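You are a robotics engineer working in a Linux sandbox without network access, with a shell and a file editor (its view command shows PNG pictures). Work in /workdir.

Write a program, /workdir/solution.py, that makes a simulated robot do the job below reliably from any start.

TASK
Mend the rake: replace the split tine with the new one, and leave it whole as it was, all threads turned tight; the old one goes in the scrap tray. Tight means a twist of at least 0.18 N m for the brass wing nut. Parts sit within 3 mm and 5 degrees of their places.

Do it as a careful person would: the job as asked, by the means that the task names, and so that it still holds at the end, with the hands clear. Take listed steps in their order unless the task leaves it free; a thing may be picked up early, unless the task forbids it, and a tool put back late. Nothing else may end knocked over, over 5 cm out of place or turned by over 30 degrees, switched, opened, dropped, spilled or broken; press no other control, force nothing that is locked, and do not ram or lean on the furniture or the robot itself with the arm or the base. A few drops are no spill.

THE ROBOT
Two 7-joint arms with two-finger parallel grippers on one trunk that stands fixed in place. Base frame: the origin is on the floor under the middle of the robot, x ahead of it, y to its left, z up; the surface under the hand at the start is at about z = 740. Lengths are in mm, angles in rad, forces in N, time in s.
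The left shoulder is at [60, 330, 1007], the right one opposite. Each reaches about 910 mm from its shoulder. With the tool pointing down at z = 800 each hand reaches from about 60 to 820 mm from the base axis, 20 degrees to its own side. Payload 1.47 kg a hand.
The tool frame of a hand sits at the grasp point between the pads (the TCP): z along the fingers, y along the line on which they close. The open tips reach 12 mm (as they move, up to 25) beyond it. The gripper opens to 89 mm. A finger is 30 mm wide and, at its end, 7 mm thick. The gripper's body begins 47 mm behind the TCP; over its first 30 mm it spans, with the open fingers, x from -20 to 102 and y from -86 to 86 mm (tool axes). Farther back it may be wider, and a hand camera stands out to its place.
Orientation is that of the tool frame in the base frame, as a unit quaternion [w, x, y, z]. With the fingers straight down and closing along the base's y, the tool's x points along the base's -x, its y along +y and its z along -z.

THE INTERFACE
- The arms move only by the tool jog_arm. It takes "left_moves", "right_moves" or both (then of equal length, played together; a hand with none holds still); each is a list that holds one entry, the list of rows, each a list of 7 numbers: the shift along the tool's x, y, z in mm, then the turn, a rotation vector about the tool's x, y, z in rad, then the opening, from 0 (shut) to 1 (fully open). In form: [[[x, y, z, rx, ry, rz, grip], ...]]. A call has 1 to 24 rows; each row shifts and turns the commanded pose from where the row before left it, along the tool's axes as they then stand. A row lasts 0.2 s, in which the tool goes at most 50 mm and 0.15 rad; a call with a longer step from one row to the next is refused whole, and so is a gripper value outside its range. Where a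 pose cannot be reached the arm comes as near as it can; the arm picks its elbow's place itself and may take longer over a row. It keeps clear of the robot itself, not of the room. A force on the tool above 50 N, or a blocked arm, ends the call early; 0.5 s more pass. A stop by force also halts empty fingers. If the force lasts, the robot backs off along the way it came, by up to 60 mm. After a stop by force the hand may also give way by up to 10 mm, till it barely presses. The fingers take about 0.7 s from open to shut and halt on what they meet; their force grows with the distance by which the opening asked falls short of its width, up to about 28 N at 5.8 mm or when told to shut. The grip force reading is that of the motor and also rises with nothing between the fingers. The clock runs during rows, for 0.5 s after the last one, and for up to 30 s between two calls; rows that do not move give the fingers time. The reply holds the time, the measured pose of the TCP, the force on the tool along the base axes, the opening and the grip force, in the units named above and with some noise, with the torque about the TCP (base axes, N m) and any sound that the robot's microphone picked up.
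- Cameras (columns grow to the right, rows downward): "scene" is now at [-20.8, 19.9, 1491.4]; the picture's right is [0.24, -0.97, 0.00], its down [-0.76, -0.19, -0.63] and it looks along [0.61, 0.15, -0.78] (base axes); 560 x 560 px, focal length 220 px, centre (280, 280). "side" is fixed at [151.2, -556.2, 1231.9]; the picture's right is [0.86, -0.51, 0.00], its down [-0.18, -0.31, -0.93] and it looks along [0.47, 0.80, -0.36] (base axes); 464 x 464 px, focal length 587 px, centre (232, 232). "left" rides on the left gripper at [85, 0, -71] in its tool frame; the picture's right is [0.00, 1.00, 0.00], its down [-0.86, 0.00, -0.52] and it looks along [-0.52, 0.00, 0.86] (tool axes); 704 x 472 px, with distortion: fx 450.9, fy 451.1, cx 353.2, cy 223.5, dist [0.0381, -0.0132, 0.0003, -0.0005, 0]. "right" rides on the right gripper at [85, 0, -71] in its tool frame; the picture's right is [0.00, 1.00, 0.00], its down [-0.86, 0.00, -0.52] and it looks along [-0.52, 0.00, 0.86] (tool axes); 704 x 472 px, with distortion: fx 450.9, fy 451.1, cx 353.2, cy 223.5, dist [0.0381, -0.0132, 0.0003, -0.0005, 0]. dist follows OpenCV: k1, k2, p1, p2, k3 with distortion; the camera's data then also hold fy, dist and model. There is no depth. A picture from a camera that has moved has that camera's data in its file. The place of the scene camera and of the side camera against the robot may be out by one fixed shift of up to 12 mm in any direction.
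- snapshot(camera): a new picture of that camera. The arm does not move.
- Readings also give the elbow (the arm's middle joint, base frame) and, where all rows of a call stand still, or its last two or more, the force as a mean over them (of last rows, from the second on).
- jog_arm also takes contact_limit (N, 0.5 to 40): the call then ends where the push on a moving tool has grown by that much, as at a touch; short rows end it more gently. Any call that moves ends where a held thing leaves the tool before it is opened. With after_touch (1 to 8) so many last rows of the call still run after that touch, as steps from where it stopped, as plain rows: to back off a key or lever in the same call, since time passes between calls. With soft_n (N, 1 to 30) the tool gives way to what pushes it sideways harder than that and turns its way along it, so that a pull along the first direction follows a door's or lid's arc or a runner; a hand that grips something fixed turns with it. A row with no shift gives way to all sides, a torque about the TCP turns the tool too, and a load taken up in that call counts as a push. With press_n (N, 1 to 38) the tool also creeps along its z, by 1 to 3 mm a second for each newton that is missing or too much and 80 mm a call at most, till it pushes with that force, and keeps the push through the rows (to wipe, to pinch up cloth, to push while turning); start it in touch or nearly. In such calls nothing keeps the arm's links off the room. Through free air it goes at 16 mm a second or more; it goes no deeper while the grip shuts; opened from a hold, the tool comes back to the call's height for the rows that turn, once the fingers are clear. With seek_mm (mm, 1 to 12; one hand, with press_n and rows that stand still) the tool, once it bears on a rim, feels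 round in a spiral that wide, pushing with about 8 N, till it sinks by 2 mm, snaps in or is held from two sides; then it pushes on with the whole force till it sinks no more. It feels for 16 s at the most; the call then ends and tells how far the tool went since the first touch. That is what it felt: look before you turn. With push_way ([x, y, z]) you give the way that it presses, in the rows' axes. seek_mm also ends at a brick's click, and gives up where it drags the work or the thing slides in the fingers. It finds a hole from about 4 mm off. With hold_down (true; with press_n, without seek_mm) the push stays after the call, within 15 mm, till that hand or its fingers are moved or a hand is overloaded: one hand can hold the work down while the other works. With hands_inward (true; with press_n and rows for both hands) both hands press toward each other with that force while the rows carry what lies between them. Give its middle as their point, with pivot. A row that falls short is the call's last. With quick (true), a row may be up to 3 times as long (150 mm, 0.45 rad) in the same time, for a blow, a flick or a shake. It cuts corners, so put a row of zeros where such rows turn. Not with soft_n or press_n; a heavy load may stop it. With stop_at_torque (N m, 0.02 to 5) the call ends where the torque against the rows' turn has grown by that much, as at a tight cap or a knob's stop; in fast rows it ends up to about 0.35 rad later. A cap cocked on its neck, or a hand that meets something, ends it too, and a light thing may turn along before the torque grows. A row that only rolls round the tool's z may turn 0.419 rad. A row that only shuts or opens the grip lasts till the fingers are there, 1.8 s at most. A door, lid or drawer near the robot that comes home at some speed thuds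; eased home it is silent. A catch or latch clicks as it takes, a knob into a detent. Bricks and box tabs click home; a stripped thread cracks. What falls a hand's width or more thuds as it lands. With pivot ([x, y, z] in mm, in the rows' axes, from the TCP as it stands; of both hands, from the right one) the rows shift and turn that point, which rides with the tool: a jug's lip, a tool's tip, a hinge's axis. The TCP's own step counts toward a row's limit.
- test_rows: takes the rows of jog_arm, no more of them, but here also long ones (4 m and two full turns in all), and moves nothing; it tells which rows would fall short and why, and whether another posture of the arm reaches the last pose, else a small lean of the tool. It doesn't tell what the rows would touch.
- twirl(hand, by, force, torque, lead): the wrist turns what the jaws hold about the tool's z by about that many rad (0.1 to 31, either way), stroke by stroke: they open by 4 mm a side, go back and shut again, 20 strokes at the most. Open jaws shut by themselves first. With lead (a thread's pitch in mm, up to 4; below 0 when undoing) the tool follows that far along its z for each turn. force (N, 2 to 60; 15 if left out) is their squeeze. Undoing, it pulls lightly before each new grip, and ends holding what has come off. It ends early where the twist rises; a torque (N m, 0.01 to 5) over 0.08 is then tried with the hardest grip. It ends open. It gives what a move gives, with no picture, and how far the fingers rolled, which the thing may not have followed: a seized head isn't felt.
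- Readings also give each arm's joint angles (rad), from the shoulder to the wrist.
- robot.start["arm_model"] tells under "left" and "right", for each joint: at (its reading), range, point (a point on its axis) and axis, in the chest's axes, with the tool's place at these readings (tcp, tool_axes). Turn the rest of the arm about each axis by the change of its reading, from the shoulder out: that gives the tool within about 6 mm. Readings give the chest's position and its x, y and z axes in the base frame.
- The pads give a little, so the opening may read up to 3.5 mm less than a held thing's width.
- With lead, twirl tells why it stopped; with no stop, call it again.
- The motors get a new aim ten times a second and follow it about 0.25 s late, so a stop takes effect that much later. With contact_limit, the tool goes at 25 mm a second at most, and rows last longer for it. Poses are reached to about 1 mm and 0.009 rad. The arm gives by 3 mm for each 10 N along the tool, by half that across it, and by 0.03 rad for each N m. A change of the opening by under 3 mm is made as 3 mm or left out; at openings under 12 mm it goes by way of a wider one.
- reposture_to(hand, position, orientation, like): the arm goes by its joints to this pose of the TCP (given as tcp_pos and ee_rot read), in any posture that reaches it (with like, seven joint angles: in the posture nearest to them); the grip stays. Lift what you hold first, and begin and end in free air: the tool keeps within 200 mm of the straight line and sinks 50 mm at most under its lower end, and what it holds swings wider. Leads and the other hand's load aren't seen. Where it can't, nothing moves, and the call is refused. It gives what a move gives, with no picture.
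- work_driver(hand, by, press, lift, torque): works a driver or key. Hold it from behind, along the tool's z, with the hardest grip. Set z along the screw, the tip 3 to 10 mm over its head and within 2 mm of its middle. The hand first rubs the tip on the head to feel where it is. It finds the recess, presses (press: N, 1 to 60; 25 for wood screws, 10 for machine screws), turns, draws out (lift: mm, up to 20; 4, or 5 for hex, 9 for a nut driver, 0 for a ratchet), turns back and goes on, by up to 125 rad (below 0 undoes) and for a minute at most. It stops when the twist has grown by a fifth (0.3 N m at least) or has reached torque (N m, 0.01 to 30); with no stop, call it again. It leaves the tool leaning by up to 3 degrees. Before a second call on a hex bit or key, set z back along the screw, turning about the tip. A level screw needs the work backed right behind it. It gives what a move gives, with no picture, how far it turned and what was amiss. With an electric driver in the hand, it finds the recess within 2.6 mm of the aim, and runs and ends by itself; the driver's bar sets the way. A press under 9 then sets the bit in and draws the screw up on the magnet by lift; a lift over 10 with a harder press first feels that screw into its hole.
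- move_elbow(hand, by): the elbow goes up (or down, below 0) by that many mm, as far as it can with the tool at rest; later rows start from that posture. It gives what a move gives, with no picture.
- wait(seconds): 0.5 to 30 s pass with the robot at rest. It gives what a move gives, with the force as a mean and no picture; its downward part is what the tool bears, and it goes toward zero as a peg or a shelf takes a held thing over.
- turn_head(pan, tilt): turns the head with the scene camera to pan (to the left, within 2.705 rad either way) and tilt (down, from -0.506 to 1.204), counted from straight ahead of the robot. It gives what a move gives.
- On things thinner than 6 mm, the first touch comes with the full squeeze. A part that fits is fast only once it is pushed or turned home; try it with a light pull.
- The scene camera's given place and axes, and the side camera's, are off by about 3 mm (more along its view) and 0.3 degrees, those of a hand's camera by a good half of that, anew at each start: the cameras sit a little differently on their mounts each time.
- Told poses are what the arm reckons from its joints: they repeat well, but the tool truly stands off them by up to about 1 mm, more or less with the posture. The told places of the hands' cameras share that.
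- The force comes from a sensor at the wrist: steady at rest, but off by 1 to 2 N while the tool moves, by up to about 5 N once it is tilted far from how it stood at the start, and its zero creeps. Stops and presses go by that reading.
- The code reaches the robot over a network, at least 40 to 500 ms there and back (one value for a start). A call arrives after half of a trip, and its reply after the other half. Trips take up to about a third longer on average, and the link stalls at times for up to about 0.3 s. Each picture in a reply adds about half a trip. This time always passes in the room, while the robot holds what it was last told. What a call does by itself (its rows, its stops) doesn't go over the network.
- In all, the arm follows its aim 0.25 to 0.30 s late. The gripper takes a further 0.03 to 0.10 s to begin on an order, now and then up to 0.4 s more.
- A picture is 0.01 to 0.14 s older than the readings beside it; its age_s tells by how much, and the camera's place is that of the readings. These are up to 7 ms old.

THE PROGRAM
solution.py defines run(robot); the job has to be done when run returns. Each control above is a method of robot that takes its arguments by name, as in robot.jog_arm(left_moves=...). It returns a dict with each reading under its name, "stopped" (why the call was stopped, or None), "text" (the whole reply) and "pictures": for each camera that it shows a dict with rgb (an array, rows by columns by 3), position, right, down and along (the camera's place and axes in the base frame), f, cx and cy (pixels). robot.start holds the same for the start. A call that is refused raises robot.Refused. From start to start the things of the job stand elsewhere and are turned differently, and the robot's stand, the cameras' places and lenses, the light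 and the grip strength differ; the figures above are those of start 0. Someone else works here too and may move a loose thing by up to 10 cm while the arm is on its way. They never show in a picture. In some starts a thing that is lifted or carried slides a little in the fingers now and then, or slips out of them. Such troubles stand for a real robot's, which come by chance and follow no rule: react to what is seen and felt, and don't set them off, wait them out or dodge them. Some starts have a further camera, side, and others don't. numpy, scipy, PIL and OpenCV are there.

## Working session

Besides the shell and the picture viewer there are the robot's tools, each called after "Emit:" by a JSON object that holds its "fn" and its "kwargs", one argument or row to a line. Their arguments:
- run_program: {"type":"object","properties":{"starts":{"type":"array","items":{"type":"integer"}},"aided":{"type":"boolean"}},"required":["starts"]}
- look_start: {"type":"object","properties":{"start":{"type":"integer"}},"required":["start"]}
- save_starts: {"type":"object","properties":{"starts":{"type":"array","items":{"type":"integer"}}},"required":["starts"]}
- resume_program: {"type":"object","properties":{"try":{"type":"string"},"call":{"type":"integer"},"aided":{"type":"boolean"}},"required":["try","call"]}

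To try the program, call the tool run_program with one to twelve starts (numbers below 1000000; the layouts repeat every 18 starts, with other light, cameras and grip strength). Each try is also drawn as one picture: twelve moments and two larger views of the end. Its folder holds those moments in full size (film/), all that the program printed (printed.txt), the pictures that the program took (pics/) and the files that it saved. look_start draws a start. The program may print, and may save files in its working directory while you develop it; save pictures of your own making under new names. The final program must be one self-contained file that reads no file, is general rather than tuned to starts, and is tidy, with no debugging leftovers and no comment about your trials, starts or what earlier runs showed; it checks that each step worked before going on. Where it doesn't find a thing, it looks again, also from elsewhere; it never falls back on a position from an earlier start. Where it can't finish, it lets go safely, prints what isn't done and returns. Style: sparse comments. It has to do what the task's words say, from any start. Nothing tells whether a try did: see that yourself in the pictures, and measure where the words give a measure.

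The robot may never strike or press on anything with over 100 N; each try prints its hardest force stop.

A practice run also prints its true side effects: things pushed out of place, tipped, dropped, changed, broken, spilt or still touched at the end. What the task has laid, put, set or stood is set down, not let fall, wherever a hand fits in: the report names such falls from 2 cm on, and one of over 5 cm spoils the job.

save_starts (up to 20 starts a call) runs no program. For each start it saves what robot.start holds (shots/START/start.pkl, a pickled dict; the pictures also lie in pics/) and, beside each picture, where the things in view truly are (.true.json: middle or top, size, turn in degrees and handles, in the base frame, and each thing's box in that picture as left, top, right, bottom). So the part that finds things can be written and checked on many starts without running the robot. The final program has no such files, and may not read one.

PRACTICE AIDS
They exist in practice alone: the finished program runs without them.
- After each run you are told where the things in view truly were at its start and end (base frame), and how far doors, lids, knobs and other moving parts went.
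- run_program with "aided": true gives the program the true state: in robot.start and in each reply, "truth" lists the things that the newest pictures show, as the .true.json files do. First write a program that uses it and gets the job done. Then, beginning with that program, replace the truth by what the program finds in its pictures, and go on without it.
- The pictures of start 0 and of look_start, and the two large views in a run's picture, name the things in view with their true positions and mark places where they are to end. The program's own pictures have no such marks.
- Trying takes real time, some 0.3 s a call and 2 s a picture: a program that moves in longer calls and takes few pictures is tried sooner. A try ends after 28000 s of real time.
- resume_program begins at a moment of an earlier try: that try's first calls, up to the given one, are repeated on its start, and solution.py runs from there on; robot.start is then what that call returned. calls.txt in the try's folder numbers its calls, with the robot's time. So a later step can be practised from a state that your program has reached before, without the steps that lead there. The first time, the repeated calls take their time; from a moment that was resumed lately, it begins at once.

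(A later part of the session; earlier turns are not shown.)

View /tmp/m.png

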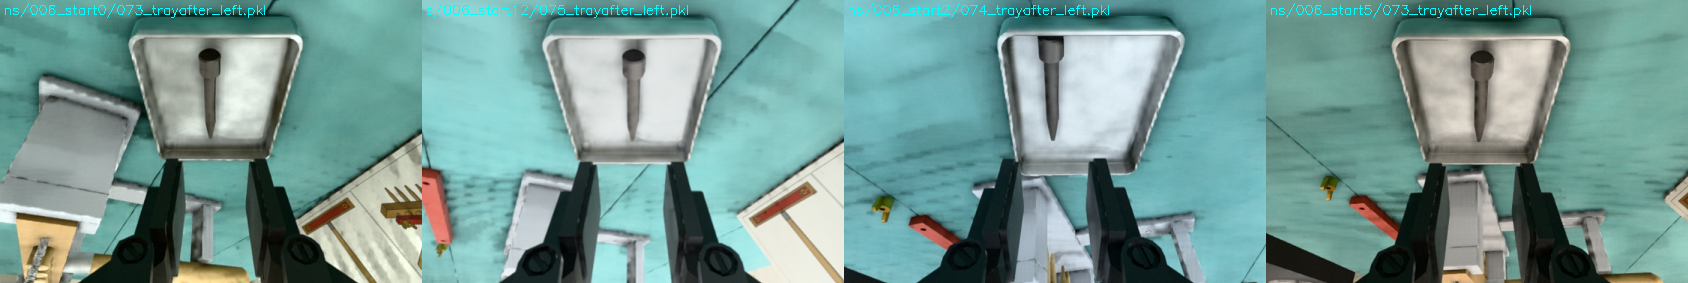

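```bash
cd /workdir && ls && wc -l src/* && cat build.sh && cat dev/wrap.py && cat src/10_base.py src/20_view.py
```

```text
__pycache__
build.sh
dev
pics
runs
shots
solution.py
src
start0
summ.py
   91 src/10_base.py
  160 src/20_view.py
  162 src/30_parts.py
  195 src/40_arms.py
  739 src/50_job.py
 1347 total
#!/bin/bash
# build.sh [dev [extra.py]]
cd /workdir; cat src/*.py > solution.py
if [ "$1" = dev ]; then cat dev/wrap.py $2 >> solution.py; fi
python3 -m py_compile solution.py && python3 -m pyflakes solution.py 2>/dev/null; wc -l solution.py


# ======== development wrapper (not part of the final program)
import pickle as _pickle, sys as _sys, time as _time, traceback as _tb, builtins as _bi
np.set_printoptions(precision=2, suppress=True, linewidth=250)
_LOG = open('log.txt', 'w')
def log(*a): _bi.print(*a, file=_LOG, flush=True)
def print(*a): _bi.print(*a); log('PRINT', *a)
def _where():
    f, names = _sys._getframe(2), []
    while f:
        if f.f_code.co_name not in ('play', 'run_through', 'attempt', 'work', 'run', '_run', 'call', 'look', '<dictcomp>', '<module>', '_wrapped') and f.f_globals is globals(): names.append(f.f_code.co_name)
        f = f.f_back
    return names[::-1]
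class _Spy:
    def __init__(s, r): s.r = r; s.start = r.start; s.Refused = r.Refused; s.n = 0; s.last = dict(r.start)
    def __getattr__(s, name):
        def call(**kw):
            where = _where(); s.n += 1
            rep = getattr(s.r, name)(**kw)
            if name == 'snapshot':
                cam = kw['camera']; st = {k: v for k, v in s.last.items() if k not in ('pictures', 'arm_model')}
                if 'truth' in rep: st['truth'] = rep['truth']
                job = _JOB[0]
                _pickle.dump({'pic': rep['pictures'][cam], 'rep': st, 'err': job.arms.mount_error.get(cam, LEVEL), 'rake': job.rake, 'studs': dict(job.studs)}, open(f"{s.n:03d}_{'-'.join(where[-2:])}_{cam}.pkl", 'wb'))
                log(s.n, 'snap', cam, '.'.join(where)); return rep
            s.last.update(rep)
            for h in HANDS:
                if h + '_moves' in kw or kw.get('hand') == h:
                    q = s.last[h + '_ee_rot']; y, l = yaw_and_lean(Rotation.from_quat([*q[1:], q[0]]).as_matrix())
                    log(f"{s.n} {'.'.join(where[-3:])} t={rep.get('time')} {h[0]} p={s.last[h+'_tcp_pos']} y={np.degrees(y)%360:.1f} l={np.degrees(l[:2]).round(1)} F={s.last[h+'_contact_force']} T={s.last[h+'_torque'][2]} w={s.last[h+'_grip_width']}")
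            extra = [l for l in rep.get('text', '').split('\n') if l and not l.startswith(('time', 'left_', 'right_', 'chest', 'head', 'left joints', 'right joints'))]
            if extra: log('    >>', ' | '.join(extra))
            return rep
        return call
def _fmt(v):
    if isinstance(v, (tuple, list)):
        if len(v) == 2 and isinstance(v[1], np.ndarray) and v[1].shape == (3, 3): return f'<{v[0]} z={v[1][:, 2].round(3).tolist()} x={v[1][:, 0].round(3).tolist()}>'
        return '(' + ', '.join(map(_fmt, v)) + ')'
    if isinstance(v, dict): return '{' + ', '.join(f'{k}: {_fmt(x)}' for k, x in v.items()) + '}'
    return f'{v:.3f}' if isinstance(v, float) else str(v)
def _trace(owner, name):
    f = owner[name] if isinstance(owner, dict) else getattr(owner, name)
    def _wrapped(*a, **k):
        r = f(*a, **k); log('      ', name, '->', _fmt(r)); return r
    if isinstance(owner, dict): owner[name] = _wrapped
    else: setattr(owner, name, _wrapped)
for _n in ('see_nut', 'see_stud', 'see_head', 'see_keeper', 'spot_tray', 'fit_held', 'triangulate'): _trace(globals(), _n)
for _n in ('held_tine', 'tine_in_tray', 'new_tine_seated', 'take_keeper', 'draw_tine', 'fetch_nut', 'mean_twist'):
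    if hasattr(Job, _n): _trace(Job, _n)
_JOB = [None]
def run(robot):
    spy = _Spy(robot); _JOB[0] = job = Job(spy)
    try: _main(job)
    except Exception:
        log(_tb.format_exc()); _bi.print(_tb.format_exc()[-900:])
    _bi.print('time', spy.last['time'], 'calls', spy.n)
def _main(job): job.work()
"""Mend the rake: wing nuts off, keeper off, split tine to the tray, new tine in, keeper on, nuts tight."""
import copy

import cv2
import numpy as np
from scipy.spatial.transform import Rotation

HANDS = ('left', 'right')
SIDE = {'left': 1, 'right': -1}
X, Y, UP = np.eye(3)
LEVEL = np.zeros(3)
PI = np.pi
rad = np.radians
norm = np.linalg.norm

# Heights above the floor and sizes of the parts, in mm.
BENCH = 740.0
BEAM_TOP = BENCH + 107.5
HEAD_TOP = BENCH + 122.0
KEEPER_TOP = BENCH + 134.0
STUD_TOP = BENCH + 146.0
SPARE_TOP = BENCH + 108.0
TRAY_FLOOR = BENCH + 4.0
TRAY_RIM = BENCH + 25.0
STUD_SPAN, TINE_PITCH, TINES = 112.0, 28.0, 7
KEEPER = np.array([256.0, 22.0, 12.0])
TRAY = np.array([140.0, 110.0])
HUB_RADIUS, HUB_HEIGHT = 8.4, 12.5
WING = np.array([(8.3, 3.0), (15.3, 5.3), (17.5, 18.0), (17.0, 20.3), (15.5, 21.0), (12.5, 20.3), (7.5, 12.5)])
HEAD_RADIUS, HEAD_HEIGHT, TINE_LENGTH = 8.0, 14.5, 100.0


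class Trouble(Exception):
    """A step failed and cannot be put right."""


    """A step went wrong and has to be begun again."""


def turn(vector):
    return cv2.Rodrigues(np.asarray(vector, float))[0]


def rotvec(matrix):
    return Rotation.from_matrix(matrix).as_rotvec()


def heading(angle):
    return np.array([np.cos(angle), np.sin(angle), 0.0])


def bearing(vector):
    return np.arctan2(vector[1], vector[0])


def unit(vector):
    return vector / norm(vector)


def at(point, height):
    return np.array([point[0], point[1], height], float)


def near(angle, reference, period=2 * PI):
    return angle + period * np.round((reference - angle) / period)


def raised(pose, by):
    return pose[0] + by * UP, pose[1]


def upright(point, yaw=0.0):
    return np.asarray(point, float), turn(yaw * UP)


def placed(points, pose):
    return points @ pose[1].T + pose[0]


def local(points, pose):
    return (points - pose[0]) @ pose[1]


def compose(outer, inner):
    return placed(inner[0], outer), outer[1] @ inner[1]


def inverse(pose):
    return -pose[0] @ pose[1], pose[1].T


# ---------------------------------------------------------------- pictures

class View:
    """A picture with its camera model; colours are balanced on the blue-green bench."""

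    def __init__(self, picture, mount_error=LEVEL):
        self.axes = np.array([picture['right'], picture['down'], picture['along']], float)
        self.eye = np.array(picture['position'], float) + mount_error @ self.axes
        self.focal = np.array([picture['f'], picture.get('fy', picture['f'])], float)
        self.centre = np.array([picture['cx'], picture['cy']], float)
        self.dist = np.array(picture.get('dist', np.zeros(5)), float)
        self.image = cv2.GaussianBlur(picture['rgb'].astype(np.float32), (0, 0), 0.7)
        self.size = np.array(self.image.shape[1::-1])
        red, green, blue = np.log(self.image + 4).transpose(2, 0, 1)
        warm, cool, light = red - green, blue - green, self.image[..., 1]
        bench = (warm < -0.2) & (light > 60) & (self.image.max(2) < 250)
        if bench.mean() > 0.02:
            warm, cool = warm - np.median(warm[bench]) - 0.43, cool - np.median(cool[bench]) - 0.03
            light = light / np.median(light[bench])
        else:
            light = light / np.median(light)
        self.light = light
        self.bench = (warm < -0.22) & (cool > -0.25) & (light > 0.3)
        self.red = (warm > 0.42) & (warm + cool > 0.15) & (light > 0.1)
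        self.yellow = (cool < -0.17) & (cool < -0.75 * warm) & (cool < -0.17 + 0.5 * warm) & (light > 0.15)
        self.brass = self.yellow & (cool < -0.5) & (cool < -0.35 - 1.5 * warm)
        self.grey = (abs(warm) < 0.17) & (abs(cool) < 0.17) & (light > 0.3)
        self.dark = light < 0.3

    def hues(self):
        """The same view without shading."""
        other, logs = copy.copy(self), np.log(self.image + 15)
        other.image = 100 + 400 * (logs - logs.mean(2, keepdims=True))
        return other

    def project(self, points):
        seen = (np.asarray(points, float) - self.eye) @ self.axes.T
        flat = np.clip(seen[..., :2] / np.maximum(seen[..., 2:], 1e-3), -1.4, 1.4)
        k1, k2, p1, p2, k3 = self.dist
        x, y = flat[..., 0], flat[..., 1]
        r2 = x * x + y * y
        gain = 1 + r2 * (k1 + r2 * (k2 + r2 * k3))
        bent = [x * gain + 2 * p1 * x * y + p2 * (r2 + 2 * x * x), y * gain + p1 * (r2 + 2 * y * y) + 2 * p2 * x * y]
        return np.stack(bent, -1) * self.focal + self.centre

    def rays(self, pixels):
        flat = ((np.asarray(pixels, float) - self.centre) / self.focal).reshape(-1, 1, 2)
        flat = cv2.undistortPoints(flat, np.eye(3), self.dist).reshape(-1, 2)
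        return np.c_[flat, np.ones(len(flat))] @ self.axes

    def lift(self, pixels, height):
        """Where the rays through the pixels meet a level plane."""
        rays = self.rays(pixels)
        return self.eye + rays * ((height - self.eye[2]) / np.minimum(rays[:, 2:], -0.05))

    def inside(self, pixels, margin=2):
        return np.all((pixels > margin) & (pixels < self.size - 1 - margin), axis=-1)

    def sample(self, layer, pixels):
        grid = np.asarray(pixels, np.float32).reshape(-1, pixels.shape[-2], 2)
        values = cv2.remap(np.asarray(layer, np.float32), grid, None, cv2.INTER_LINEAR, borderMode=cv2.BORDER_REPLICATE)
        return values.reshape(pixels.shape[:-1] + layer.shape[2:])

    def share(self, layer, points):
        """Mean of a layer over those of the points that are in the picture."""
        pixels = self.project(points)
        seen = self.inside(pixels)
        return float(self.sample(layer, pixels)[seen].mean()) if seen.any() else 0.0

    def covered(self, boxes):
        """Mask of the pixels that show one of the boxes."""
        mask = np.zeros(self.light.shape, np.uint8)
        for pose, low, high in boxes:
            points = placed(np.stack(np.meshgrid(*np.linspace(low, high, 7).T), -1).reshape(-1, 3), pose)
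            points = points[(points - self.eye) @ self.axes[2] > 20]
            if len(points):
                cv2.fillConvexPoly(mask, cv2.convexHull(self.project(points).astype(np.int32)), 1)
        return mask.astype(bool)

    def blobs(self, mask, height, least=12):
        """Connected patches of a mask, laid on a level plane."""
        count, labels, stats, _ = cv2.connectedComponentsWithStats(mask.astype(np.uint8))
        for index in np.flatnonzero(stats[:, cv2.CC_STAT_AREA] >= least):
            if index:
                pixels = np.argwhere(labels == index)[:, ::-1]
                yield Blob(self.lift(pixels[::1 + len(pixels) // 4000], height), self.inside(pixels).all())


class Blob:
    def __init__(self, points, whole):
        self.points, self.whole = points, whole
        middle, sides, angle = cv2.minAreaRect(points[:, :2].astype(np.float32))
        self.middle = at(middle, points[0, 2])
        self.length, self.width = max(sides), min(sides)
        self.yaw = rad(angle) + (PI / 2 if sides[1] > sides[0] else 0)


# An outline is an array of short segments, n x 2 x 3.

def chain(points):
    points = np.asarray(points, float)
    return np.stack([points[:-1], points[1:]], 1)


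def line(start, end, count):
    return chain(np.linspace(start, end, count + 1))


def ring(radius, height, start=0.0, end=2 * PI, count=32):
    angles = np.linspace(start, end, count + 1)
    return chain(np.c_[radius * np.cos(angles), radius * np.sin(angles), np.full(count + 1, height)])


def crossings(view, outline):
    ends = view.project(outline)
    along = ends[:, 1] - ends[:, 0]
    return ends.mean(1), along[:, ::-1] * [1, -1] / (norm(along, axis=1, keepdims=True) + 1e-9)


def contrast(view, pixels, across):
    ahead, behind = view.sample(view.image, pixels + across), view.sample(view.image, pixels - across)
    return norm(ahead - behind, axis=-1) / ((ahead + behind).mean(-1) / 2 + 40) * view.inside(pixels)


def slide_to_edges(view, outline, reach, normal=UP):
    """The shift within a plane, up to about reach, that lays an outline best on the picture's edges."""
    middle = outline.mean((0, 1))
    pixels, normals = crossings(view, outline)
    origin = view.project(middle)
    span = int(reach * view.focal[0] / norm(middle - view.eye)) + 1
    shifts = np.mgrid[-span:span + 1, -span:span + 1].reshape(2, -1).T[:, None]
    score = np.minimum(contrast(view, pixels + shifts, 1.2 * normals), 0.4).mean(1)
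    ray = view.rays(origin + shifts[score.argmax()])[0]
    return view.eye + ray * ((middle - view.eye) @ normal) / (ray @ normal) - middle


def fit_edges(view, model, guess, spread, reaches=(3, 2, 1.5, 1.5)):
    """Refines the numbers of model(numbers) -> outline; returns them and the share of the outline found."""
    guess, spread = np.array(guess, float), np.array(spread, float)
    numbers = guess.copy()
    for reach in reaches:
        pixels, normals = crossings(view, model(numbers))
        steps = np.arange(-reach - 0.5, reach + 0.6, 0.25)
        edge = contrast(view, pixels[:, None] + steps[:, None] * normals[:, None], 0.7 * normals[:, None])
        peaks = (edge[:, 1:-1] >= edge[:, :-2]) & (edge[:, 1:-1] > edge[:, 2:])
        ranked = peaks * edge[:, 1:-1] * np.exp(-(steps[1:-1] / reach) ** 2)
        offset = steps[1:-1][ranked.argmax(1)]
        strength = np.clip(ranked.max(1) / 0.12, 0, 1) ** 2
        slopes = np.stack([((crossings(view, model(numbers + nudge))[0] - pixels) * normals).sum(1) / 0.01
                           for nudge in np.diag(0.01 * spread)], 1)
        change = np.zeros(len(numbers))
        for _ in range(4):
            weight = strength / (1 + ((offset - slopes @ change) / (0.35 * reach)) ** 2) ** 2
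            change = np.linalg.solve(slopes.T * weight @ slopes + np.eye(len(numbers)),
                                     slopes.T * weight @ offset + (guess - numbers) / spread)
        numbers = numbers + change * spread
    found = (strength > 0.25) & (abs(offset - slopes @ change) < 1.0)
    return numbers, found.sum() / max(view.inside(pixels).sum(), len(pixels) / 2)
```

```bash
cd /workdir && cat src/30_parts.py src/40_arms.py
```

```text
# ---------------------------------------------------------------- the parts in a picture
# A pose is (position, rotation). A nut's origin is under its hub, the keeper's in the middle of its top face,
# a tine's on top of its head; z is up when they sit on the rake, x runs along the wings or the keeper.

def hub_outline():
    return np.vstack([ring(HUB_RADIUS, HUB_HEIGHT, count=40), ring(3.17, HUB_HEIGHT, count=24)])


def wing_outline(eye):
    """The edges of both wings that are in view from the eye."""
    pieces = []
    for end in (1, -1):
        for face in (1.85, -1.85):
            corners = [(end * r, face, z) for r, z in WING[1 if face * eye[1] > 2 or end * eye[0] > 40 else 2:]]
            pieces += [line(a, b, 1 + int(norm(np.subtract(a, b)) / 2.5)) for a, b in zip(corners, corners[1:])]
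    return np.vstack(pieces)


def flanks(eye, stations, count):
    """The two sides of a round body, given as (radius, height) pairs."""
    side = heading(bearing(eye) + PI / 2)
    return np.vstack([line(way * r0 * side + z0 * UP, way * r1 * side + z1 * UP, count)
                      for way in (1, -1) for (r0, z0), (r1, z1) in zip(stations, stations[1:])])


def nut_outline(eye):
    front = bearing(eye)
    return np.vstack([hub_outline(), wing_outline(eye), ring(HUB_RADIUS, 0.0, front - 1.3, front + 1.3, 14)])


def stud_outline(eye, length):
    back = bearing(eye) + PI
    return np.vstack([flanks(eye, [(3.0, -1.0), (3.0, 2 - length)], 10), ring(2.9, -0.7, back - 1.5, back + 1.5, 14)])


def keeper_outline(eye, start=-KEEPER[0] / 2):
    """Edges and holes of the keeper, from start to its end."""
    length, width, thickness = KEEPER / [2, 2, 1]
    pieces = []
    for way in (1, -1):
        for z in (0, -thickness)[:1 + int(way * eye[1] > width)]:
            pieces.append(line((start, way * width, z), (length, way * width, z), int((length - start) / 5)))
        if way * length < start:
            continue
        for z in (0, -thickness)[:1 + int(way * eye[0] > length)]:
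            pieces.append(line((way * length, 1 - width, z), (way * length, width - 1, z), 8))
        hole = way * STUD_SPAN * X
        pieces.append(ring(3.8, 0.0, count=32) + hole)
        skew, back = thickness * norm((eye - hole)[:2]) / eye[2] / 7.6, bearing(hole - eye)
        if skew < 0.8:
            pieces.append(ring(3.8, -thickness, back - np.arccos(skew), back + np.arccos(skew), 8) + hole)
    return np.vstack(pieces)


def tine_outline(eye):
    front = bearing(eye)
    return np.vstack([ring(HEAD_RADIUS - 0.2, 0.0, count=40), ring(HEAD_RADIUS, -HEAD_HEIGHT, front - 1.5, front + 1.5, 12),
                      flanks(eye, [(5.0, -35.0), (5.0, -73.0), (1.8, -TINE_LENGTH)], 8),
                      ring(1.8, -TINE_LENGTH, front - 1.5, front + 1.5, 8)])


def tray_outline():
    x, y = TRAY / 2
    return np.vstack([line((12 - x, way * y, 0), (x - 12, way * y, 0), 24) for way in (1, -1)]
                     + [line((way * x, 12 - y, 0), (way * x, y - 12, 0), 18) for way in (1, -1)])


def fit_level(view, outline, point, yaw, spread, reaches):
    """Fits place and yaw of a level thing; returns them and the share of its outline found."""
    numbers, found = fit_edges(view, lambda n: placed(outline, upright(at(n, point[2]), n[2])),
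                               [*point[:2], yaw], spread, reaches)
    return at(numbers, point[2]), numbers[2], found


def fit_round(view, outline, point, reach):
    """Finds a round thing within reach of a point; returns its place and the share of its outline found."""
    radius = norm(outline[..., :2], axis=-1).max()
    point = point + slide_to_edges(view, outline + point, reach)
    numbers, found = fit_edges(view, lambda n: outline * [n[2], n[2], 1] + at(n, point[2]),
                               [*point[:2], 1], [2, 2, 0.15 / radius])
    return at(numbers, point[2]), found * (abs(numbers[2] - 1) * radius < 0.8)


def fit_held(view, outline_from, tool, grasp, tilts=(0.0,), reach=4.0):
    """Fits the pose of a thing in the tool's frame; the pads leave it free to slide and to swing between them."""
    def pose_of(numbers):
        return grasp[0] + numbers[:3], turn(numbers[3] * Y) @ turn(numbers[4] * UP) @ turn(numbers[5] * X) @ grasp[1]

    def model(numbers):
        return placed(placed(outline, pose_of(numbers)), tool)

    fits = []
    for tilt in tilts:
        guess = np.array([0, 0, 0, tilt, 0, 0.0])
        outline = outline_from(local(local(view.eye, tool), pose_of(guess)))
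        shift = slide_to_edges(view, model(guess), reach, tool[1][:, 2]) @ tool[1]
        for start in (guess, guess + [*shift, 0, 0, 0]):
            numbers, found = fit_edges(view, model, start, [1.5, 0.5, 1.0, 0.04, 0.02, 0.005], (6, 4, 3, 2, 1.5, 1.5))
            fits.append((found - 0.4 * abs(numbers[3]), pose_of(numbers), found))
    return max(fits, key=lambda fit: fit[0])[1:]


def see_nut(view, point, reach):
    """An upright nut near a point of its base: (place, yaw of the wings), or None."""
    point, found = fit_round(view, hub_outline(), point, reach)
    if found < 0.55 or view.share(view.yellow, ring(5.7, HUB_HEIGHT)[:, 0] + point) < 0.5:
        return None
    ridge = np.array([(end * r, 0, z) for end in (1, -1) for r, z in [(11, 17), (12.5, 19), (14, 20), (16, 20), (16, 16)]])

    def fits(yaw):
        pose = upright(point, yaw)
        pixels, normals = crossings(view, placed(wing_outline(local(view.eye, pose)), pose))
        edges = np.minimum(contrast(view, pixels, 1.2 * normals), 0.4).mean()
        return view.share(brass, placed(ridge, pose)) + 3 * edges

    brass = view.brass.astype(np.float32)
    return point, max(rad(np.arange(0, 180, 2)), key=fits)


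def see_stud(view, point, length, reach=3):
    """The top of a stud that stands so far out of the keeper or the beam, or None."""
    point, found = fit_round(view.hues(), stud_outline(view.eye - point, length), point, reach)
    return point if found > 0.4 and view.share(view.grey, [point - k * UP for k in range(6)]) > 0.4 else None


def see_head(view, point, reach):
    """The top of a standing tine's head, or None."""
    point, found = fit_round(view, ring(HEAD_RADIUS - 0.2, 0.0), point, reach)
    return point if found > 0.55 else None


def see_keeper(view, point, yaw, spread=(3, 3, 0.02)):
    """A level keeper near a guess: (middle of its top, yaw), or None."""
    outline = keeper_outline(local(view.eye, upright(point, yaw)))
    point, yaw, found = fit_level(view, outline, point, yaw, spread, (12, 8, 5, 3, 2, 1.5))
    return (point, yaw) if found > 0.5 else None


def spot_tray(view, hidden):
    """The tray as a bright rectangle with bench around it: (middle of its rim, yaw), or None."""
    step = 3.0
    grid = np.mgrid[150:1000:step, -700:700:step, TRAY_RIM:TRAY_RIM + 1].transpose(1, 2, 3, 0)[:, :, 0]
    pixels = view.project(grid)
    marks = ((view.grey & (view.light > 0.5)).astype(np.float32) - view.bench) * ~hidden
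    chart = view.sample(marks, pixels) * view.inside(pixels).astype(np.float32)
    offsets = np.mgrid[-36:37, -36:37].transpose(1, 2, 0) * step
    best = (0.4, None, 0.0)
    for yaw in rad(np.arange(0, 180, 6)):
        beyond = (abs(offsets @ turn(yaw * UP)[:2, :2]) - TRAY / 2).max(2)
        within, around = (beyond < -2) & (beyond > -30), (beyond > 3) & (beyond < 20)
        scores = [cv2.filter2D(chart, -1, (zone / zone.sum()).astype(np.float32), borderType=cv2.BORDER_CONSTANT)
                  for zone in (within, around)]
        score = np.minimum(scores[0], -1.3 * scores[1]) + 0.2 * (scores[0] - scores[1])
        index = np.unravel_index(score.argmax(), score.shape)
        if score[index] > best[0]:
            best = (score[index], grid[index], yaw)
    if best[1] is None:
        return None
    point, yaw, found = fit_level(view, tray_outline(), best[1], best[2], [4, 4, 0.06], (8, 5, 3, 2, 2))
    return (point, yaw) if found > 0.4 else None


# ---------------------------------------------------------------- the arms

FULL_OPENING = 88.8
SAFE_HEIGHT = STUD_TOP + 50
MOST_STRETCH = 636.0


def attitude(yaw, lean=LEVEL):
    """Fingers down with the camera toward -heading(yaw), then leaned by a level rotation vector."""
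    return turn(lean) @ turn(yaw * UP) @ np.diag([-1.0, 1.0, -1.0])


def yaw_and_lean(rotation):
    axis = np.cross(-UP, rotation[:, 2])
    lean = axis / max(norm(axis), 1e-9) * np.arctan2(norm(axis), -rotation[2, 2])
    return bearing(-(turn(-lean) @ rotation)[:, 0]), lean


def pitched(yaw, pitch, roll=0.0):
    """An attitude with the camera's side lowered by pitch, then rolled about heading(yaw)."""
    return turn(roll * heading(yaw)) @ attitude(yaw, pitch * heading(yaw - PI / 2))


def other(hand):
    return HANDS[hand == 'left']


def shoulder(hand):
    return np.array([60.0, 330.0 * SIDE[hand], 1007.0])


def middle_yaw(hand, point):
    """The yaw at which the last joint is in the middle of its range."""
    return PI + bearing(point - shoulder(hand))


def stretch(hand, pose):
    """Distance from the shoulder to the wrist."""
    x, y, z = local(shoulder(hand), pose)
    return np.hypot(z + 247, np.hypot(x, y) - 76)


def within_reach(hand, pose):
    point, rotation = pose
    for _ in range(100):
        if stretch(hand, (point, rotation)) < MOST_STRETCH + 4:
            break
        point = point + 4 * heading(middle_yaw(hand, point))
    return point, rotation


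def hand_points(width):
    half = width / 2
    slices = [(25, -15, 15, half + 7), (0, -15, 15, half + 14), (-25, -18, 18, half + 28), (-52, -20, 20, half + 42),
              (-85, -20, 20, half + 42), (-50, 40, 102, 46), (-100, -40, 102, 55), (-170, -45, 45, 55)]
    return np.array([(x, y, z) for z, back, front, side in slices
                     for x in np.linspace(back, front, 5) for y in np.linspace(-side, side, 7)])


def gap(points, boxes):
    """Least distance from points to boxes, each given as pose, low corner and high corner."""
    return min(norm(np.maximum(np.maximum(low - local(points, pose), local(points, pose) - high), 0), axis=1).min()
               for pose, low, high in boxes)


class Arms:
    def __init__(self, robot):
        self.robot, self.state = robot, dict(robot.start)
        self.opening = dict.fromkeys(HANDS, FULL_OPENING)
        self.held = dict.fromkeys(HANDS, 0.0)
        self.mount_error = dict.fromkeys(HANDS, LEVEL)

    def pose(self, hand):
        w, x, y, z = self.state[hand + '_ee_rot']
        return np.array(self.state[hand + '_tcp_pos'], float), Rotation.from_quat([x, y, z, w]).as_matrix()

    def yaw(self, hand):
        point, rotation = self.pose(hand)
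        last_joint = self.state[hand + '_joint angles'][6]
        return near(yaw_and_lean(rotation)[0], middle_yaw(hand, point) + SIDE[hand] * last_joint)

    def width(self, hand):
        return self.state[hand + '_grip_width']

    def force(self, hand):
        return np.array(self.state[hand + '_contact_force'], float)

    def twist(self, hand):
        return self.state[hand + '_torque'][2]

    def look(self, camera):
        return View(self.robot.snapshot(camera=camera)['pictures'][camera], self.mount_error.get(camera, LEVEL))

    def row(self, hand, shift=LEVEL, spin=LEVEL):
        return [*map(float, shift), *map(float, spin), min(self.opening[hand] / FULL_OPENING, 1.0)]

    def still(self, hand, count=1):
        return [self.row(hand)] * count

    def jaws(self, hand, width):
        self.opening[hand] = float(width)
        if width:
            self.held[hand] = 0.0
        return self.still(hand)

    def roll(self, hand, yaw_change, step=0.4):
        count = int(np.ceil(abs(yaw_change) / step))
        return [self.row(hand, spin=-yaw_change / count * UP) for _ in range(count)]

    def path(self, hand, goals, step):
        point, rotation = self.pose(hand)
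        yaw, lean, rows = self.yaw(hand), yaw_and_lean(rotation)[1], []
        for goal in goals:
            new_yaw, new_lean = yaw_and_lean(goal[1])
            new_yaw, start = near(new_yaw, middle_yaw(hand, goal[0])), point
            if abs(new_yaw - yaw) > 0.6:
                rows += self.roll(hand, new_yaw - yaw)
                yaw, rotation = new_yaw, attitude(new_yaw, lean)
            count = int(max(norm(goal[0] - start) / step, (abs(new_yaw - yaw) + norm(new_lean - lean)) / 0.14)) + 1
            for part in np.arange(1, count + 1) / count:
                ahead = start + part * (goal[0] - start)
                turned = attitude(yaw + part * (new_yaw - yaw), lean + part * (new_lean - lean))
                rows.append(self.row(hand, (ahead - point) @ rotation, rotvec(rotation.T @ turned)))
                point, rotation = ahead, turned
            yaw, lean = new_yaw, new_lean
            rows += self.still(hand)
        return rows

    def play(self, rows, **options):
        """Runs rows for one or both hands; tells whether they ran to their end."""
        count = max(map(len, rows.values()))
        rows = {hand: moves + self.still(hand, count - len(moves)) for hand, moves in rows.items()}
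        for first in range(0, count, 24):
            reply = self.robot.jog_arm(**{hand + '_moves': [moves[first:first + 24]] for hand, moves in rows.items()},
                                       **options)
            self.state.update(reply)
            for hand in HANDS:
                if self.width(hand) < self.held[hand] - 3:
                    self.held[hand] = 0.0
                    raise Again(f'a part slipped out of the {hand} hand')
            if reply['stopped'] or 'out of reach' in reply['text']:
                return False
        return True

    def run_through(self, routes, step=45):
        if not self.play({hand: self.path(hand, goals, step) + self.still(hand) for hand, goals in routes.items()}):
            raise Again('a move was cut short')

    def go(self, hand, *goals, step=45):
        self.run_through({hand: goals}, step)

    def rise(self, hand, by, step=45):
        self.go(hand, raised(self.pose(hand), by), step=step)

    def settle(self, goals, tolerance=0.3):
        for _ in range(4):
            off = {hand: [goal] for hand, goal in goals.items()
                   if norm(goal[0] - self.pose(hand)[0]) + 100 * norm(rotvec(goal[1].T @ self.pose(hand)[1])) > tolerance}
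            if not off:
                return
            self.run_through(off, 15)

    def feel(self, hand, *goals, limit=3.0, step=2.0):
        """Moves until something is touched; tells whether it was."""
        return not self.play({hand: self.path(hand, goals, step)}, contact_limit=limit)

    def open(self, hand, width):
        self.play({hand: self.jaws(hand, width)})

    def grip(self, hand, least, most):
        self.play({hand: self.jaws(hand, 0) + self.still(hand)})
        if not least < self.width(hand) < most:
            self.open(hand, self.width(hand) + 15)
            raise Again(f'the {hand} hand missed its grip')
        self.held[hand] = least

    def rest_pose(self, hand):
        return np.array([380.0, 340.0 * SIDE[hand], SAFE_HEIGHT + 80]), attitude(PI + SIDE[hand] * PI / 2)

    def travel(self, goals, height=SAFE_HEIGHT):
        """Up, across and down to the goals; an idle hand that is in the way goes aside first."""
        routes = {}
        for hand, goal in goals.items():
            here, idle = self.pose(hand), other(hand)
            passed = np.linspace(here[0], goal[0], 20) - self.pose(idle)[0]
            if idle not in goals and not self.held[idle] and (
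                    norm(passed[:, :2], axis=1).min() < 200 or SIDE[hand] * passed[-1, 1] < 100):
                self.travel({idle: self.rest_pose(idle), hand: here})
            routes[hand] = [goal]
            if norm((goal[0] - here[0])[:2]) > 4 or norm(rotvec(goal[1].T @ here[1])) > 0.1:
                routes[hand][:0] = [within_reach(hand, (at(pose[0], max(pose[0][2], height)), pose[1]))
                                    for pose in (here, goal)]
        self.run_through(routes)
```

```bash
cd /workdir && sed -n 1,330p src/50_job.py
```

```text
# ---------------------------------------------------------------- the job

NUT_GRIP = 27.0      # height of the TCP over a nut's base
NUT_FREE = 6.0       # thread between a seated nut and a loose one, at 1 mm a turn
NUT_OPENING = 46.0
KEEPER_GRIP = np.array([55.0, 0.0, 14.0])
TINE_HEIGHT = STUD_TOP + 130
LOOK_HEIGHT = BENCH + 240
TIGHT = 0.27


def triangulate(sights, height=None):
    """Where rays meet: (place, error of the camera's mount); the error is found only if the height is known."""
    rows, sums = [], []
    for view, point in sights:
        across = np.eye(3) - np.outer(unit(point - view.eye), unit(point - view.eye))
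        rows.append(across if height is None else np.c_[across[:, :2], -across @ view.axes.T])
        sums.append(across @ (view.eye - (height or 0) * UP))
    numbers = np.linalg.lstsq(np.vstack(rows), np.concatenate(sums), rcond=None)[0]
    return (numbers, LEVEL) if height is None else (at(numbers, height), numbers[2:])


def tine_grip(top, yaw, pitch, behind):
    """Tool pose for a standing tine: tilted so that one corner of the fingers passes the heads beside it."""
    rotation = pitched(yaw, -pitch)
    return top + behind * heading(yaw) - 13 * UP - rotation @ [-15, 0, 25], rotation


class Job:
    def __init__(self, robot):
        self.arms = Arms(robot)
        self.overview = [View(picture) for picture in robot.start['pictures'].values()]
        self.rake, self.yaw = upright(LEVEL), 0.0
        self.studs, self.spots, self.last_seen = {}, {}, {}
        self.tray = self.holder = self.socket = None
        self.on_stud = set(HANDS)

    # ---- the surroundings

    def camera_to(self, side):
        """The yaw that puts a hand's camera toward the left (1) or right (-1) end of the rake."""
        return self.yaw + PI + side * PI / 2

    def set_rake(self, middle, yaw):
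        self.yaw = near(yaw - PI / 2, 0, PI)
        self.rake = upright(at(middle, BENCH), self.yaw)

    def on_rake(self, along, height):
        return at(placed(along * Y, self.rake), height)

    def rake_boxes(self):
        sizes = [((-42, -174, 0), (42, 174, 8)), ((-32, -164, 0), (32, 164, 103)), ((-18, -145, 0), (18, 145, 122)),
                 ((-12, -130, 0), (12, 130, 156)), ((0, -22, 0), (250, 22, 146))]
        return [(self.rake, np.array(low, float), np.array(high, float)) for low, high in sizes]

    def obstacles(self, tray=True):
        boxes = self.rake_boxes()
        if self.holder is not None:
            boxes.append((upright(at(self.holder, BENCH), self.yaw), np.array([-26, -40, 0]), np.array([26, 40, 52])))
        if tray and self.tray:
            boxes.append((upright(*self.tray), np.array([*-TRAY / 2, -25]), np.array([*TRAY / 2, 0])))
        return boxes

    def best_way(self, hand, options, width, boxes):
        """The cheapest of (cost, poses) that the arm reaches and the hand has room for, or None."""
        points, best = hand_points(width), (np.inf, None)
        for cost, poses in sorted(options, key=lambda option: option[0]):
            if cost >= best[0]:
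                break
            yaw = yaw_and_lean(poses[0][1])[0]
            swivel = abs(near(yaw - middle_yaw(hand, poses[0][0]), 0))
            if swivel > 2.6 or max(stretch(hand, pose) for pose in [raised(poses[0], 45), *poses]) > MOST_STRETCH:
                continue
            room = min(gap(placed(points, pose), boxes) for pose in poses)
            cost += 2 * max(20 - room, 0) + 30 * max(swivel - 2, 0)
            if room > 2 and cost < best[0]:
                best = cost, poses
        return best[1]

    def look_down(self, hand, point, yaw, height, ahead=0.0):
        """A picture with the point so far toward the camera's side of the TCP."""
        self.arms.travel({hand: within_reach(hand, (at(point, height) + ahead * heading(yaw), attitude(yaw)))},
                         TINE_HEIGHT if self.arms.held[hand] else SAFE_HEIGHT)
        return self.arms.look(hand)

    def search(self, name, hand, around, spot):
        """Looks from two sides where a thing should be, then over the whole bench."""
        places = [(hand, around, side * SIDE[hand]) for side in (1, -1)]
        grid = [placed(np.array([x, y, 0]), self.rake) for x in (-110, -290, 120) for y in (-330, -110, 110, 330)]
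        for point in sorted(grid, key=lambda point: norm((point - around)[:2])):
            looker = HANDS[int(point[1] < 0)]
            places += [(looker, point, side * SIDE[looker]) for side in (1, -1)]
        for looker, point, side in places:
            height = TINE_HEIGHT if self.arms.held[looker] else LOOK_HEIGHT
            found = spot(self.look_down(looker, point, self.camera_to(side), height, -35))
            if found is not None:
                return found
        raise Trouble(f'the {name} is nowhere to be seen')

    def wider_looks(self):
        """The pictures so far, then more of them with the arms out of the way."""
        yield
        arms = self.arms
        for x, y, pan in ((380, 400, 0.0), (480, 150, 0.4), (300, 200, -0.4)):
            arms.travel({hand: (np.array([x, y * SIDE[hand], 1090.0]), attitude(rad(180 + 135 * SIDE[hand])))
                         for hand in HANDS})
            arms.state.update(arms.robot.turn_head(pan=pan, tilt=0.85))
            self.overview += [arms.look(camera) for camera in ('scene', *HANDS)]
            yield

    def find_rake(self):
        for _ in self.wider_looks():
            strips = [blob for view in self.overview for blob in view.blobs(view.red, KEEPER_TOP - 3, 40)
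                      if 170 < blob.length < 290 and blob.width < 60 and 300 < blob.middle[0] < 850]
            if strips:
                strip = min(strips, key=lambda blob: abs(blob.length - KEEPER[0]) + blob.width)
                self.set_rake(strip.middle, strip.yaw)
                if self.find_nuts():
                    return
        raise Trouble('the rake is nowhere to be seen')

    def find_nuts(self):
        arms, nuts = self.arms, {}
        guesses = {hand: self.on_rake(STUD_SPAN * SIDE[hand], KEEPER_TOP) for hand in HANDS}
        for side in (1, -1):
            for hand in HANDS:
                arms.jaws(hand, 70)
            arms.travel({hand: within_reach(hand, (guesses[hand] + 115 * UP, attitude(self.camera_to(side))))
                         for hand in HANDS})
            for hand in set(HANDS) - set(nuts):
                view = arms.look(hand)
                blobs = [blob for blob in view.blobs(view.brass, KEEPER_TOP + 10, 150) if 14 < blob.length < 60]
                for blob in sorted(blobs, key=lambda blob: norm((blob.middle - guesses[hand])[:2]))[:3]:
                    seen = see_nut(view, at(blob.middle, KEEPER_TOP), 14)
                    if seen and norm(seen[0] - guesses[hand]) < 90:
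                        nuts[hand] = seen[0]
                        break
            if len(nuts) == 2 and abs(norm(nuts['left'] - nuts['right']) - 2 * STUD_SPAN) < 12:
                self.set_studs(nuts)
                return True
        return False

    def set_studs(self, places):
        self.studs.update({hand: at(point, STUD_TOP) for hand, point in places.items()})
        self.set_rake(np.mean(list(self.studs.values()), 0), bearing(self.studs['left'] - self.studs['right']))

    def choose_spots(self):
        """Bare bench in front of the rake for the keeper and the two nuts."""
        wishes = {'keeper': (np.array([-165, 0, 0]), (45, 150))}
        wishes.update({hand: (np.array([-150, 215 * SIDE[hand], 0]), (45, 45)) for hand in HANDS})
        shifts = sorted((np.array([x, y, 0]) for x in range(-120, 41, 10) for y in range(-100, 101, 10)), key=norm)
        for _ in self.wider_looks():
            benches = [cv2.morphologyEx(view.bench.astype(np.float32), cv2.MORPH_CLOSE, np.ones((5, 5)))
                       for view in self.overview]
            taken = self.obstacles()
            for name, (wish, (across, along)) in wishes.items():
                patch = np.mgrid[-across:across + 1:10, -along:along + 1:10, :1].reshape(3, -1).T
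                for shift in shifts:
                    pose = compose(self.rake, upright(wish + shift))
                    points = placed(patch, pose)
                    pixels = [view.project(points) for view in self.overview]
                    bare = np.any([view.inside(seen) & (view.sample(bench, seen) > 0.5)
                                   for view, bench, seen in zip(self.overview, benches, pixels)], 0)
                    if bare.all() and gap(points, taken) > 10:
                        self.spots[name] = self.last_seen[name] = pose[0]
                        taken.append((pose, patch.min(0), patch.max(0)))
                        break
            if len(self.spots) == len(wishes):
                return
        raise Trouble('there is no room to lay the parts down')

    def set_down(self, hand, pose, opening):
        """Lowers what the hand holds until the bench takes it, at about this tool pose, and lets go."""
        arms = self.arms
        arms.travel({hand: raised(pose, 40)})
        arms.go(hand, raised(pose, 20))
        arms.feel(hand, raised(pose, -8), step=3)
        arms.open(hand, opening)
        arms.rise(hand, 40, 20)

    # ---- nuts on their studs

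    def sight_nuts(self, hands, stations):
        """Looks at the nuts on the studs from each (side, shift): rays to their hubs, and the yaw of their wings."""
        arms, sights, wings = self.arms, {hand: [] for hand in hands}, {}
        for side, ahead in stations:
            yaw = self.camera_to(side)
            for hand in hands:
                arms.jaws(hand, NUT_OPENING)
            arms.travel({hand: (at(self.studs[hand], SAFE_HEIGHT) + ahead * heading(yaw), attitude(yaw))
                         for hand in hands})
            for hand in hands:
                view = arms.look(hand)
                seen = see_nut(view, at(self.studs[hand], KEEPER_TOP + 2), 10)
                if seen is None:
                    raise Again(f'the {hand} nut is not to be seen on its stud')
                sights[hand].append((view, seen[0] + HUB_HEIGHT * UP))
                wings[hand] = seen[1]
        return sights, wings

    def calibrate(self):
        """Seen from both sides and steeply, a seated nut gives away how each camera sits on its hand."""
        sights, _ = self.sight_nuts(HANDS, [(1, 50), (1, 0), (-1, 0)])
        for hand in HANDS:
            place, error = triangulate(sights[hand], KEEPER_TOP + HUB_HEIGHT)
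            if norm(error) > 9:
                raise Again('the pictures of a nut disagree')
            self.arms.mount_error[hand] = self.arms.mount_error[hand] + error
            self.set_studs({hand: place})

    def measure_nuts(self, hands, last_side):
        sights, wings = self.sight_nuts(hands, [(-last_side, 0), (last_side, 0)])
        bases = {hand: triangulate(sights[hand])[0] - HUB_HEIGHT * UP for hand in hands}
        self.set_studs(bases)
        return {hand: (bases[hand], wings[hand]) for hand in hands}

    def straddle_nuts(self, nuts, way):
        """Sets the open fingers beside the hubs, with room to turn that way (1 undoes)."""
        goals = {hand: (at(base, max(base[2], KEEPER_TOP) + NUT_GRIP), attitude(near(wings, PI - 0.35 * way, PI)))
                 for hand, (base, wings) in nuts.items()}
        self.arms.travel({hand: raised(goal, 25) for hand, goal in goals.items()})
        self.arms.run_through({hand: [goal] for hand, goal in goals.items()}, 10)
        self.arms.settle(goals)

    def stroke(self, hands, way, step=0.4, **options):
        """Turns the nuts to the end of the wrist's stroke, after a new grip where it is there already."""
        arms, rows, end = self.arms, {}, self.camera_to(way)
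        for hand in hands:
            rows[hand], angle = [], end - arms.yaw(hand)
            if way * angle < 0.1:
                rows[hand] += arms.jaws(hand, NUT_OPENING) + arms.roll(hand, -way * PI) + arms.still(hand)
                angle += way * PI
            rise = max(angle / (2 * PI), KEEPER_TOP + NUT_GRIP - 0.5 - arms.pose(hand)[0][2])
            rows[hand] += arms.jaws(hand, 0) + [arms.row(hand, -rise * UP)] + arms.roll(hand, angle, step)
            rows[hand] += arms.still(hand)
        through = arms.play(rows, **options)
        if through and not all(13.5 < arms.width(hand) < 24 for hand in hands):
            raise Again('a nut is not between the fingers')
        return through

    def remove_nuts(self):
        arms = self.arms
        self.on_stud = {hand for hand in self.on_stud if self.still_on_stud(hand)}
        hands = sorted(self.on_stud)
        if not hands:
            return
        nuts = self.measure_nuts(hands, -1)
        self.straddle_nuts(nuts, 1)
        thread = max(KEEPER_TOP + NUT_FREE - base[2] for base, _ in nuts.values())
        for _ in range(int(np.clip(2 * thread + 1.9, 2, 14))):
            if not self.stroke(hands, 1):
                raise Again('a nut would not turn')
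        for hand in hands:
            arms.open(hand, NUT_OPENING)
        for hand in hands:
            arms.play({hand: arms.still(hand, 3)})
            unloaded = arms.force(hand)[2]
            arms.grip(hand, 13.5, 24)
            lowest = arms.pose(hand)
            arms.go(hand, raised(lowest, 4), step=2)
            arms.play({hand: arms.still(hand, 3)})
            if arms.force(hand)[2] < unloaded - 1.0:
                arms.go(hand, lowest, step=2)
                arms.open(hand, NUT_OPENING)
                raise Again(f'the {hand} nut still holds')
            self.doubtful.add(hand)
            arms.rise(hand, 12, 4)
            self.set_down(hand, (self.spots[hand] + NUT_GRIP * UP, attitude(self.camera_to(1))), NUT_OPENING)
            self.on_stud.remove(hand)
            self.doubtful.remove(hand)

    def still_on_stud(self, hand):
        if hand not in self.doubtful:
            return True
        self.doubtful.remove(hand)
        self.arms.jaws(hand, NUT_OPENING)
        view = self.look_down(hand, self.studs[hand], self.camera_to(SIDE[hand]), SAFE_HEIGHT, 25)
        return see_nut(view, at(self.studs[hand], KEEPER_TOP + NUT_FREE), 8) is not None

    def loose_nut(self, view, around):
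        blobs = [blob for blob in view.blobs(view.brass & ~view.covered(self.rake_boxes()), BENCH + 10, 60)
                 if 14 < blob.length < 55 and blob.width > 9 and local(blob.middle, self.rake)[0] < 200]
        for blob in sorted(blobs, key=lambda blob: norm((blob.middle - around)[:2])):
            seen = see_nut(view, at(blob.middle, BENCH), 14)
            if seen:
                return seen
        return None

    def fetch_nut(self, hand):
        """Picks up a loose nut by its hub; returns its pose in the hand."""
        arms, around = self.arms, self.last_seen[hand]
        arms.jaws(hand, NUT_OPENING)
        base, wings = self.search('nut', hand, around, lambda view: self.loose_nut(view, around))
        self.last_seen[hand] = base
        for _ in range(2):
            options = [(abs(pitch), [(base + 2 * UP + 15 * abs(np.sin(rad(pitch))) * UP
                                      - 25 * pitched(yaw, rad(pitch))[:, 2], pitched(yaw, rad(pitch)))])
                       for yaw in (wings, wings + PI) for pitch in (0, 10, -10, 20, -20)]
            way = self.best_way(hand, options, 34, self.obstacles())
            if way is None:
                raise Trouble('there is no room for the hand around a nut')
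            arms.jaws(hand, 34)
            arms.travel({hand: (way[0][0] + 40 * UP - 25 * way[0][1][:, 0] * [1, 1, 0], way[0][1])})
            seen = see_nut(arms.look(hand), base, 8)
            if seen is None:
                raise Again('the nut is no longer where it was')
            moved = norm(seen[0] - base) + 10 * abs(near(seen[1] - wings, 0, PI))
            goal = way[0][0] + seen[0] - base, way[0][1]
            base, wings = seen
            if moved < 4:
                break
        arms.go(hand, raised(goal, 30), raised(goal, 1), step=15)
        arms.settle({hand: goal})
        arms.grip(hand, 13.5, 19)
        tool = arms.pose(hand)
        return compose(inverse(tool), upright(base, near(wings, arms.yaw(hand), PI)))

    def seat_nut(self, hand):
        """Fetches a nut, sets it on the hand's stud and starts its thread."""
        arms, yaw = self.arms, self.camera_to(1)
        if hand in self.doubtful and self.still_on_stud(hand):
            self.on_stud.add(hand)
            return
        grasp = self.fetch_nut(hand)
        self.doubtful.add(hand)
        for nudge in (0, 0, 1.2, -1.2, 0):
            def tool_at(point):
                rotation = pitched(yaw, np.arctan2(grasp[1][0, 2], -grasp[1][2, 2]))
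                return point - rotation @ grasp[0], rotation
```

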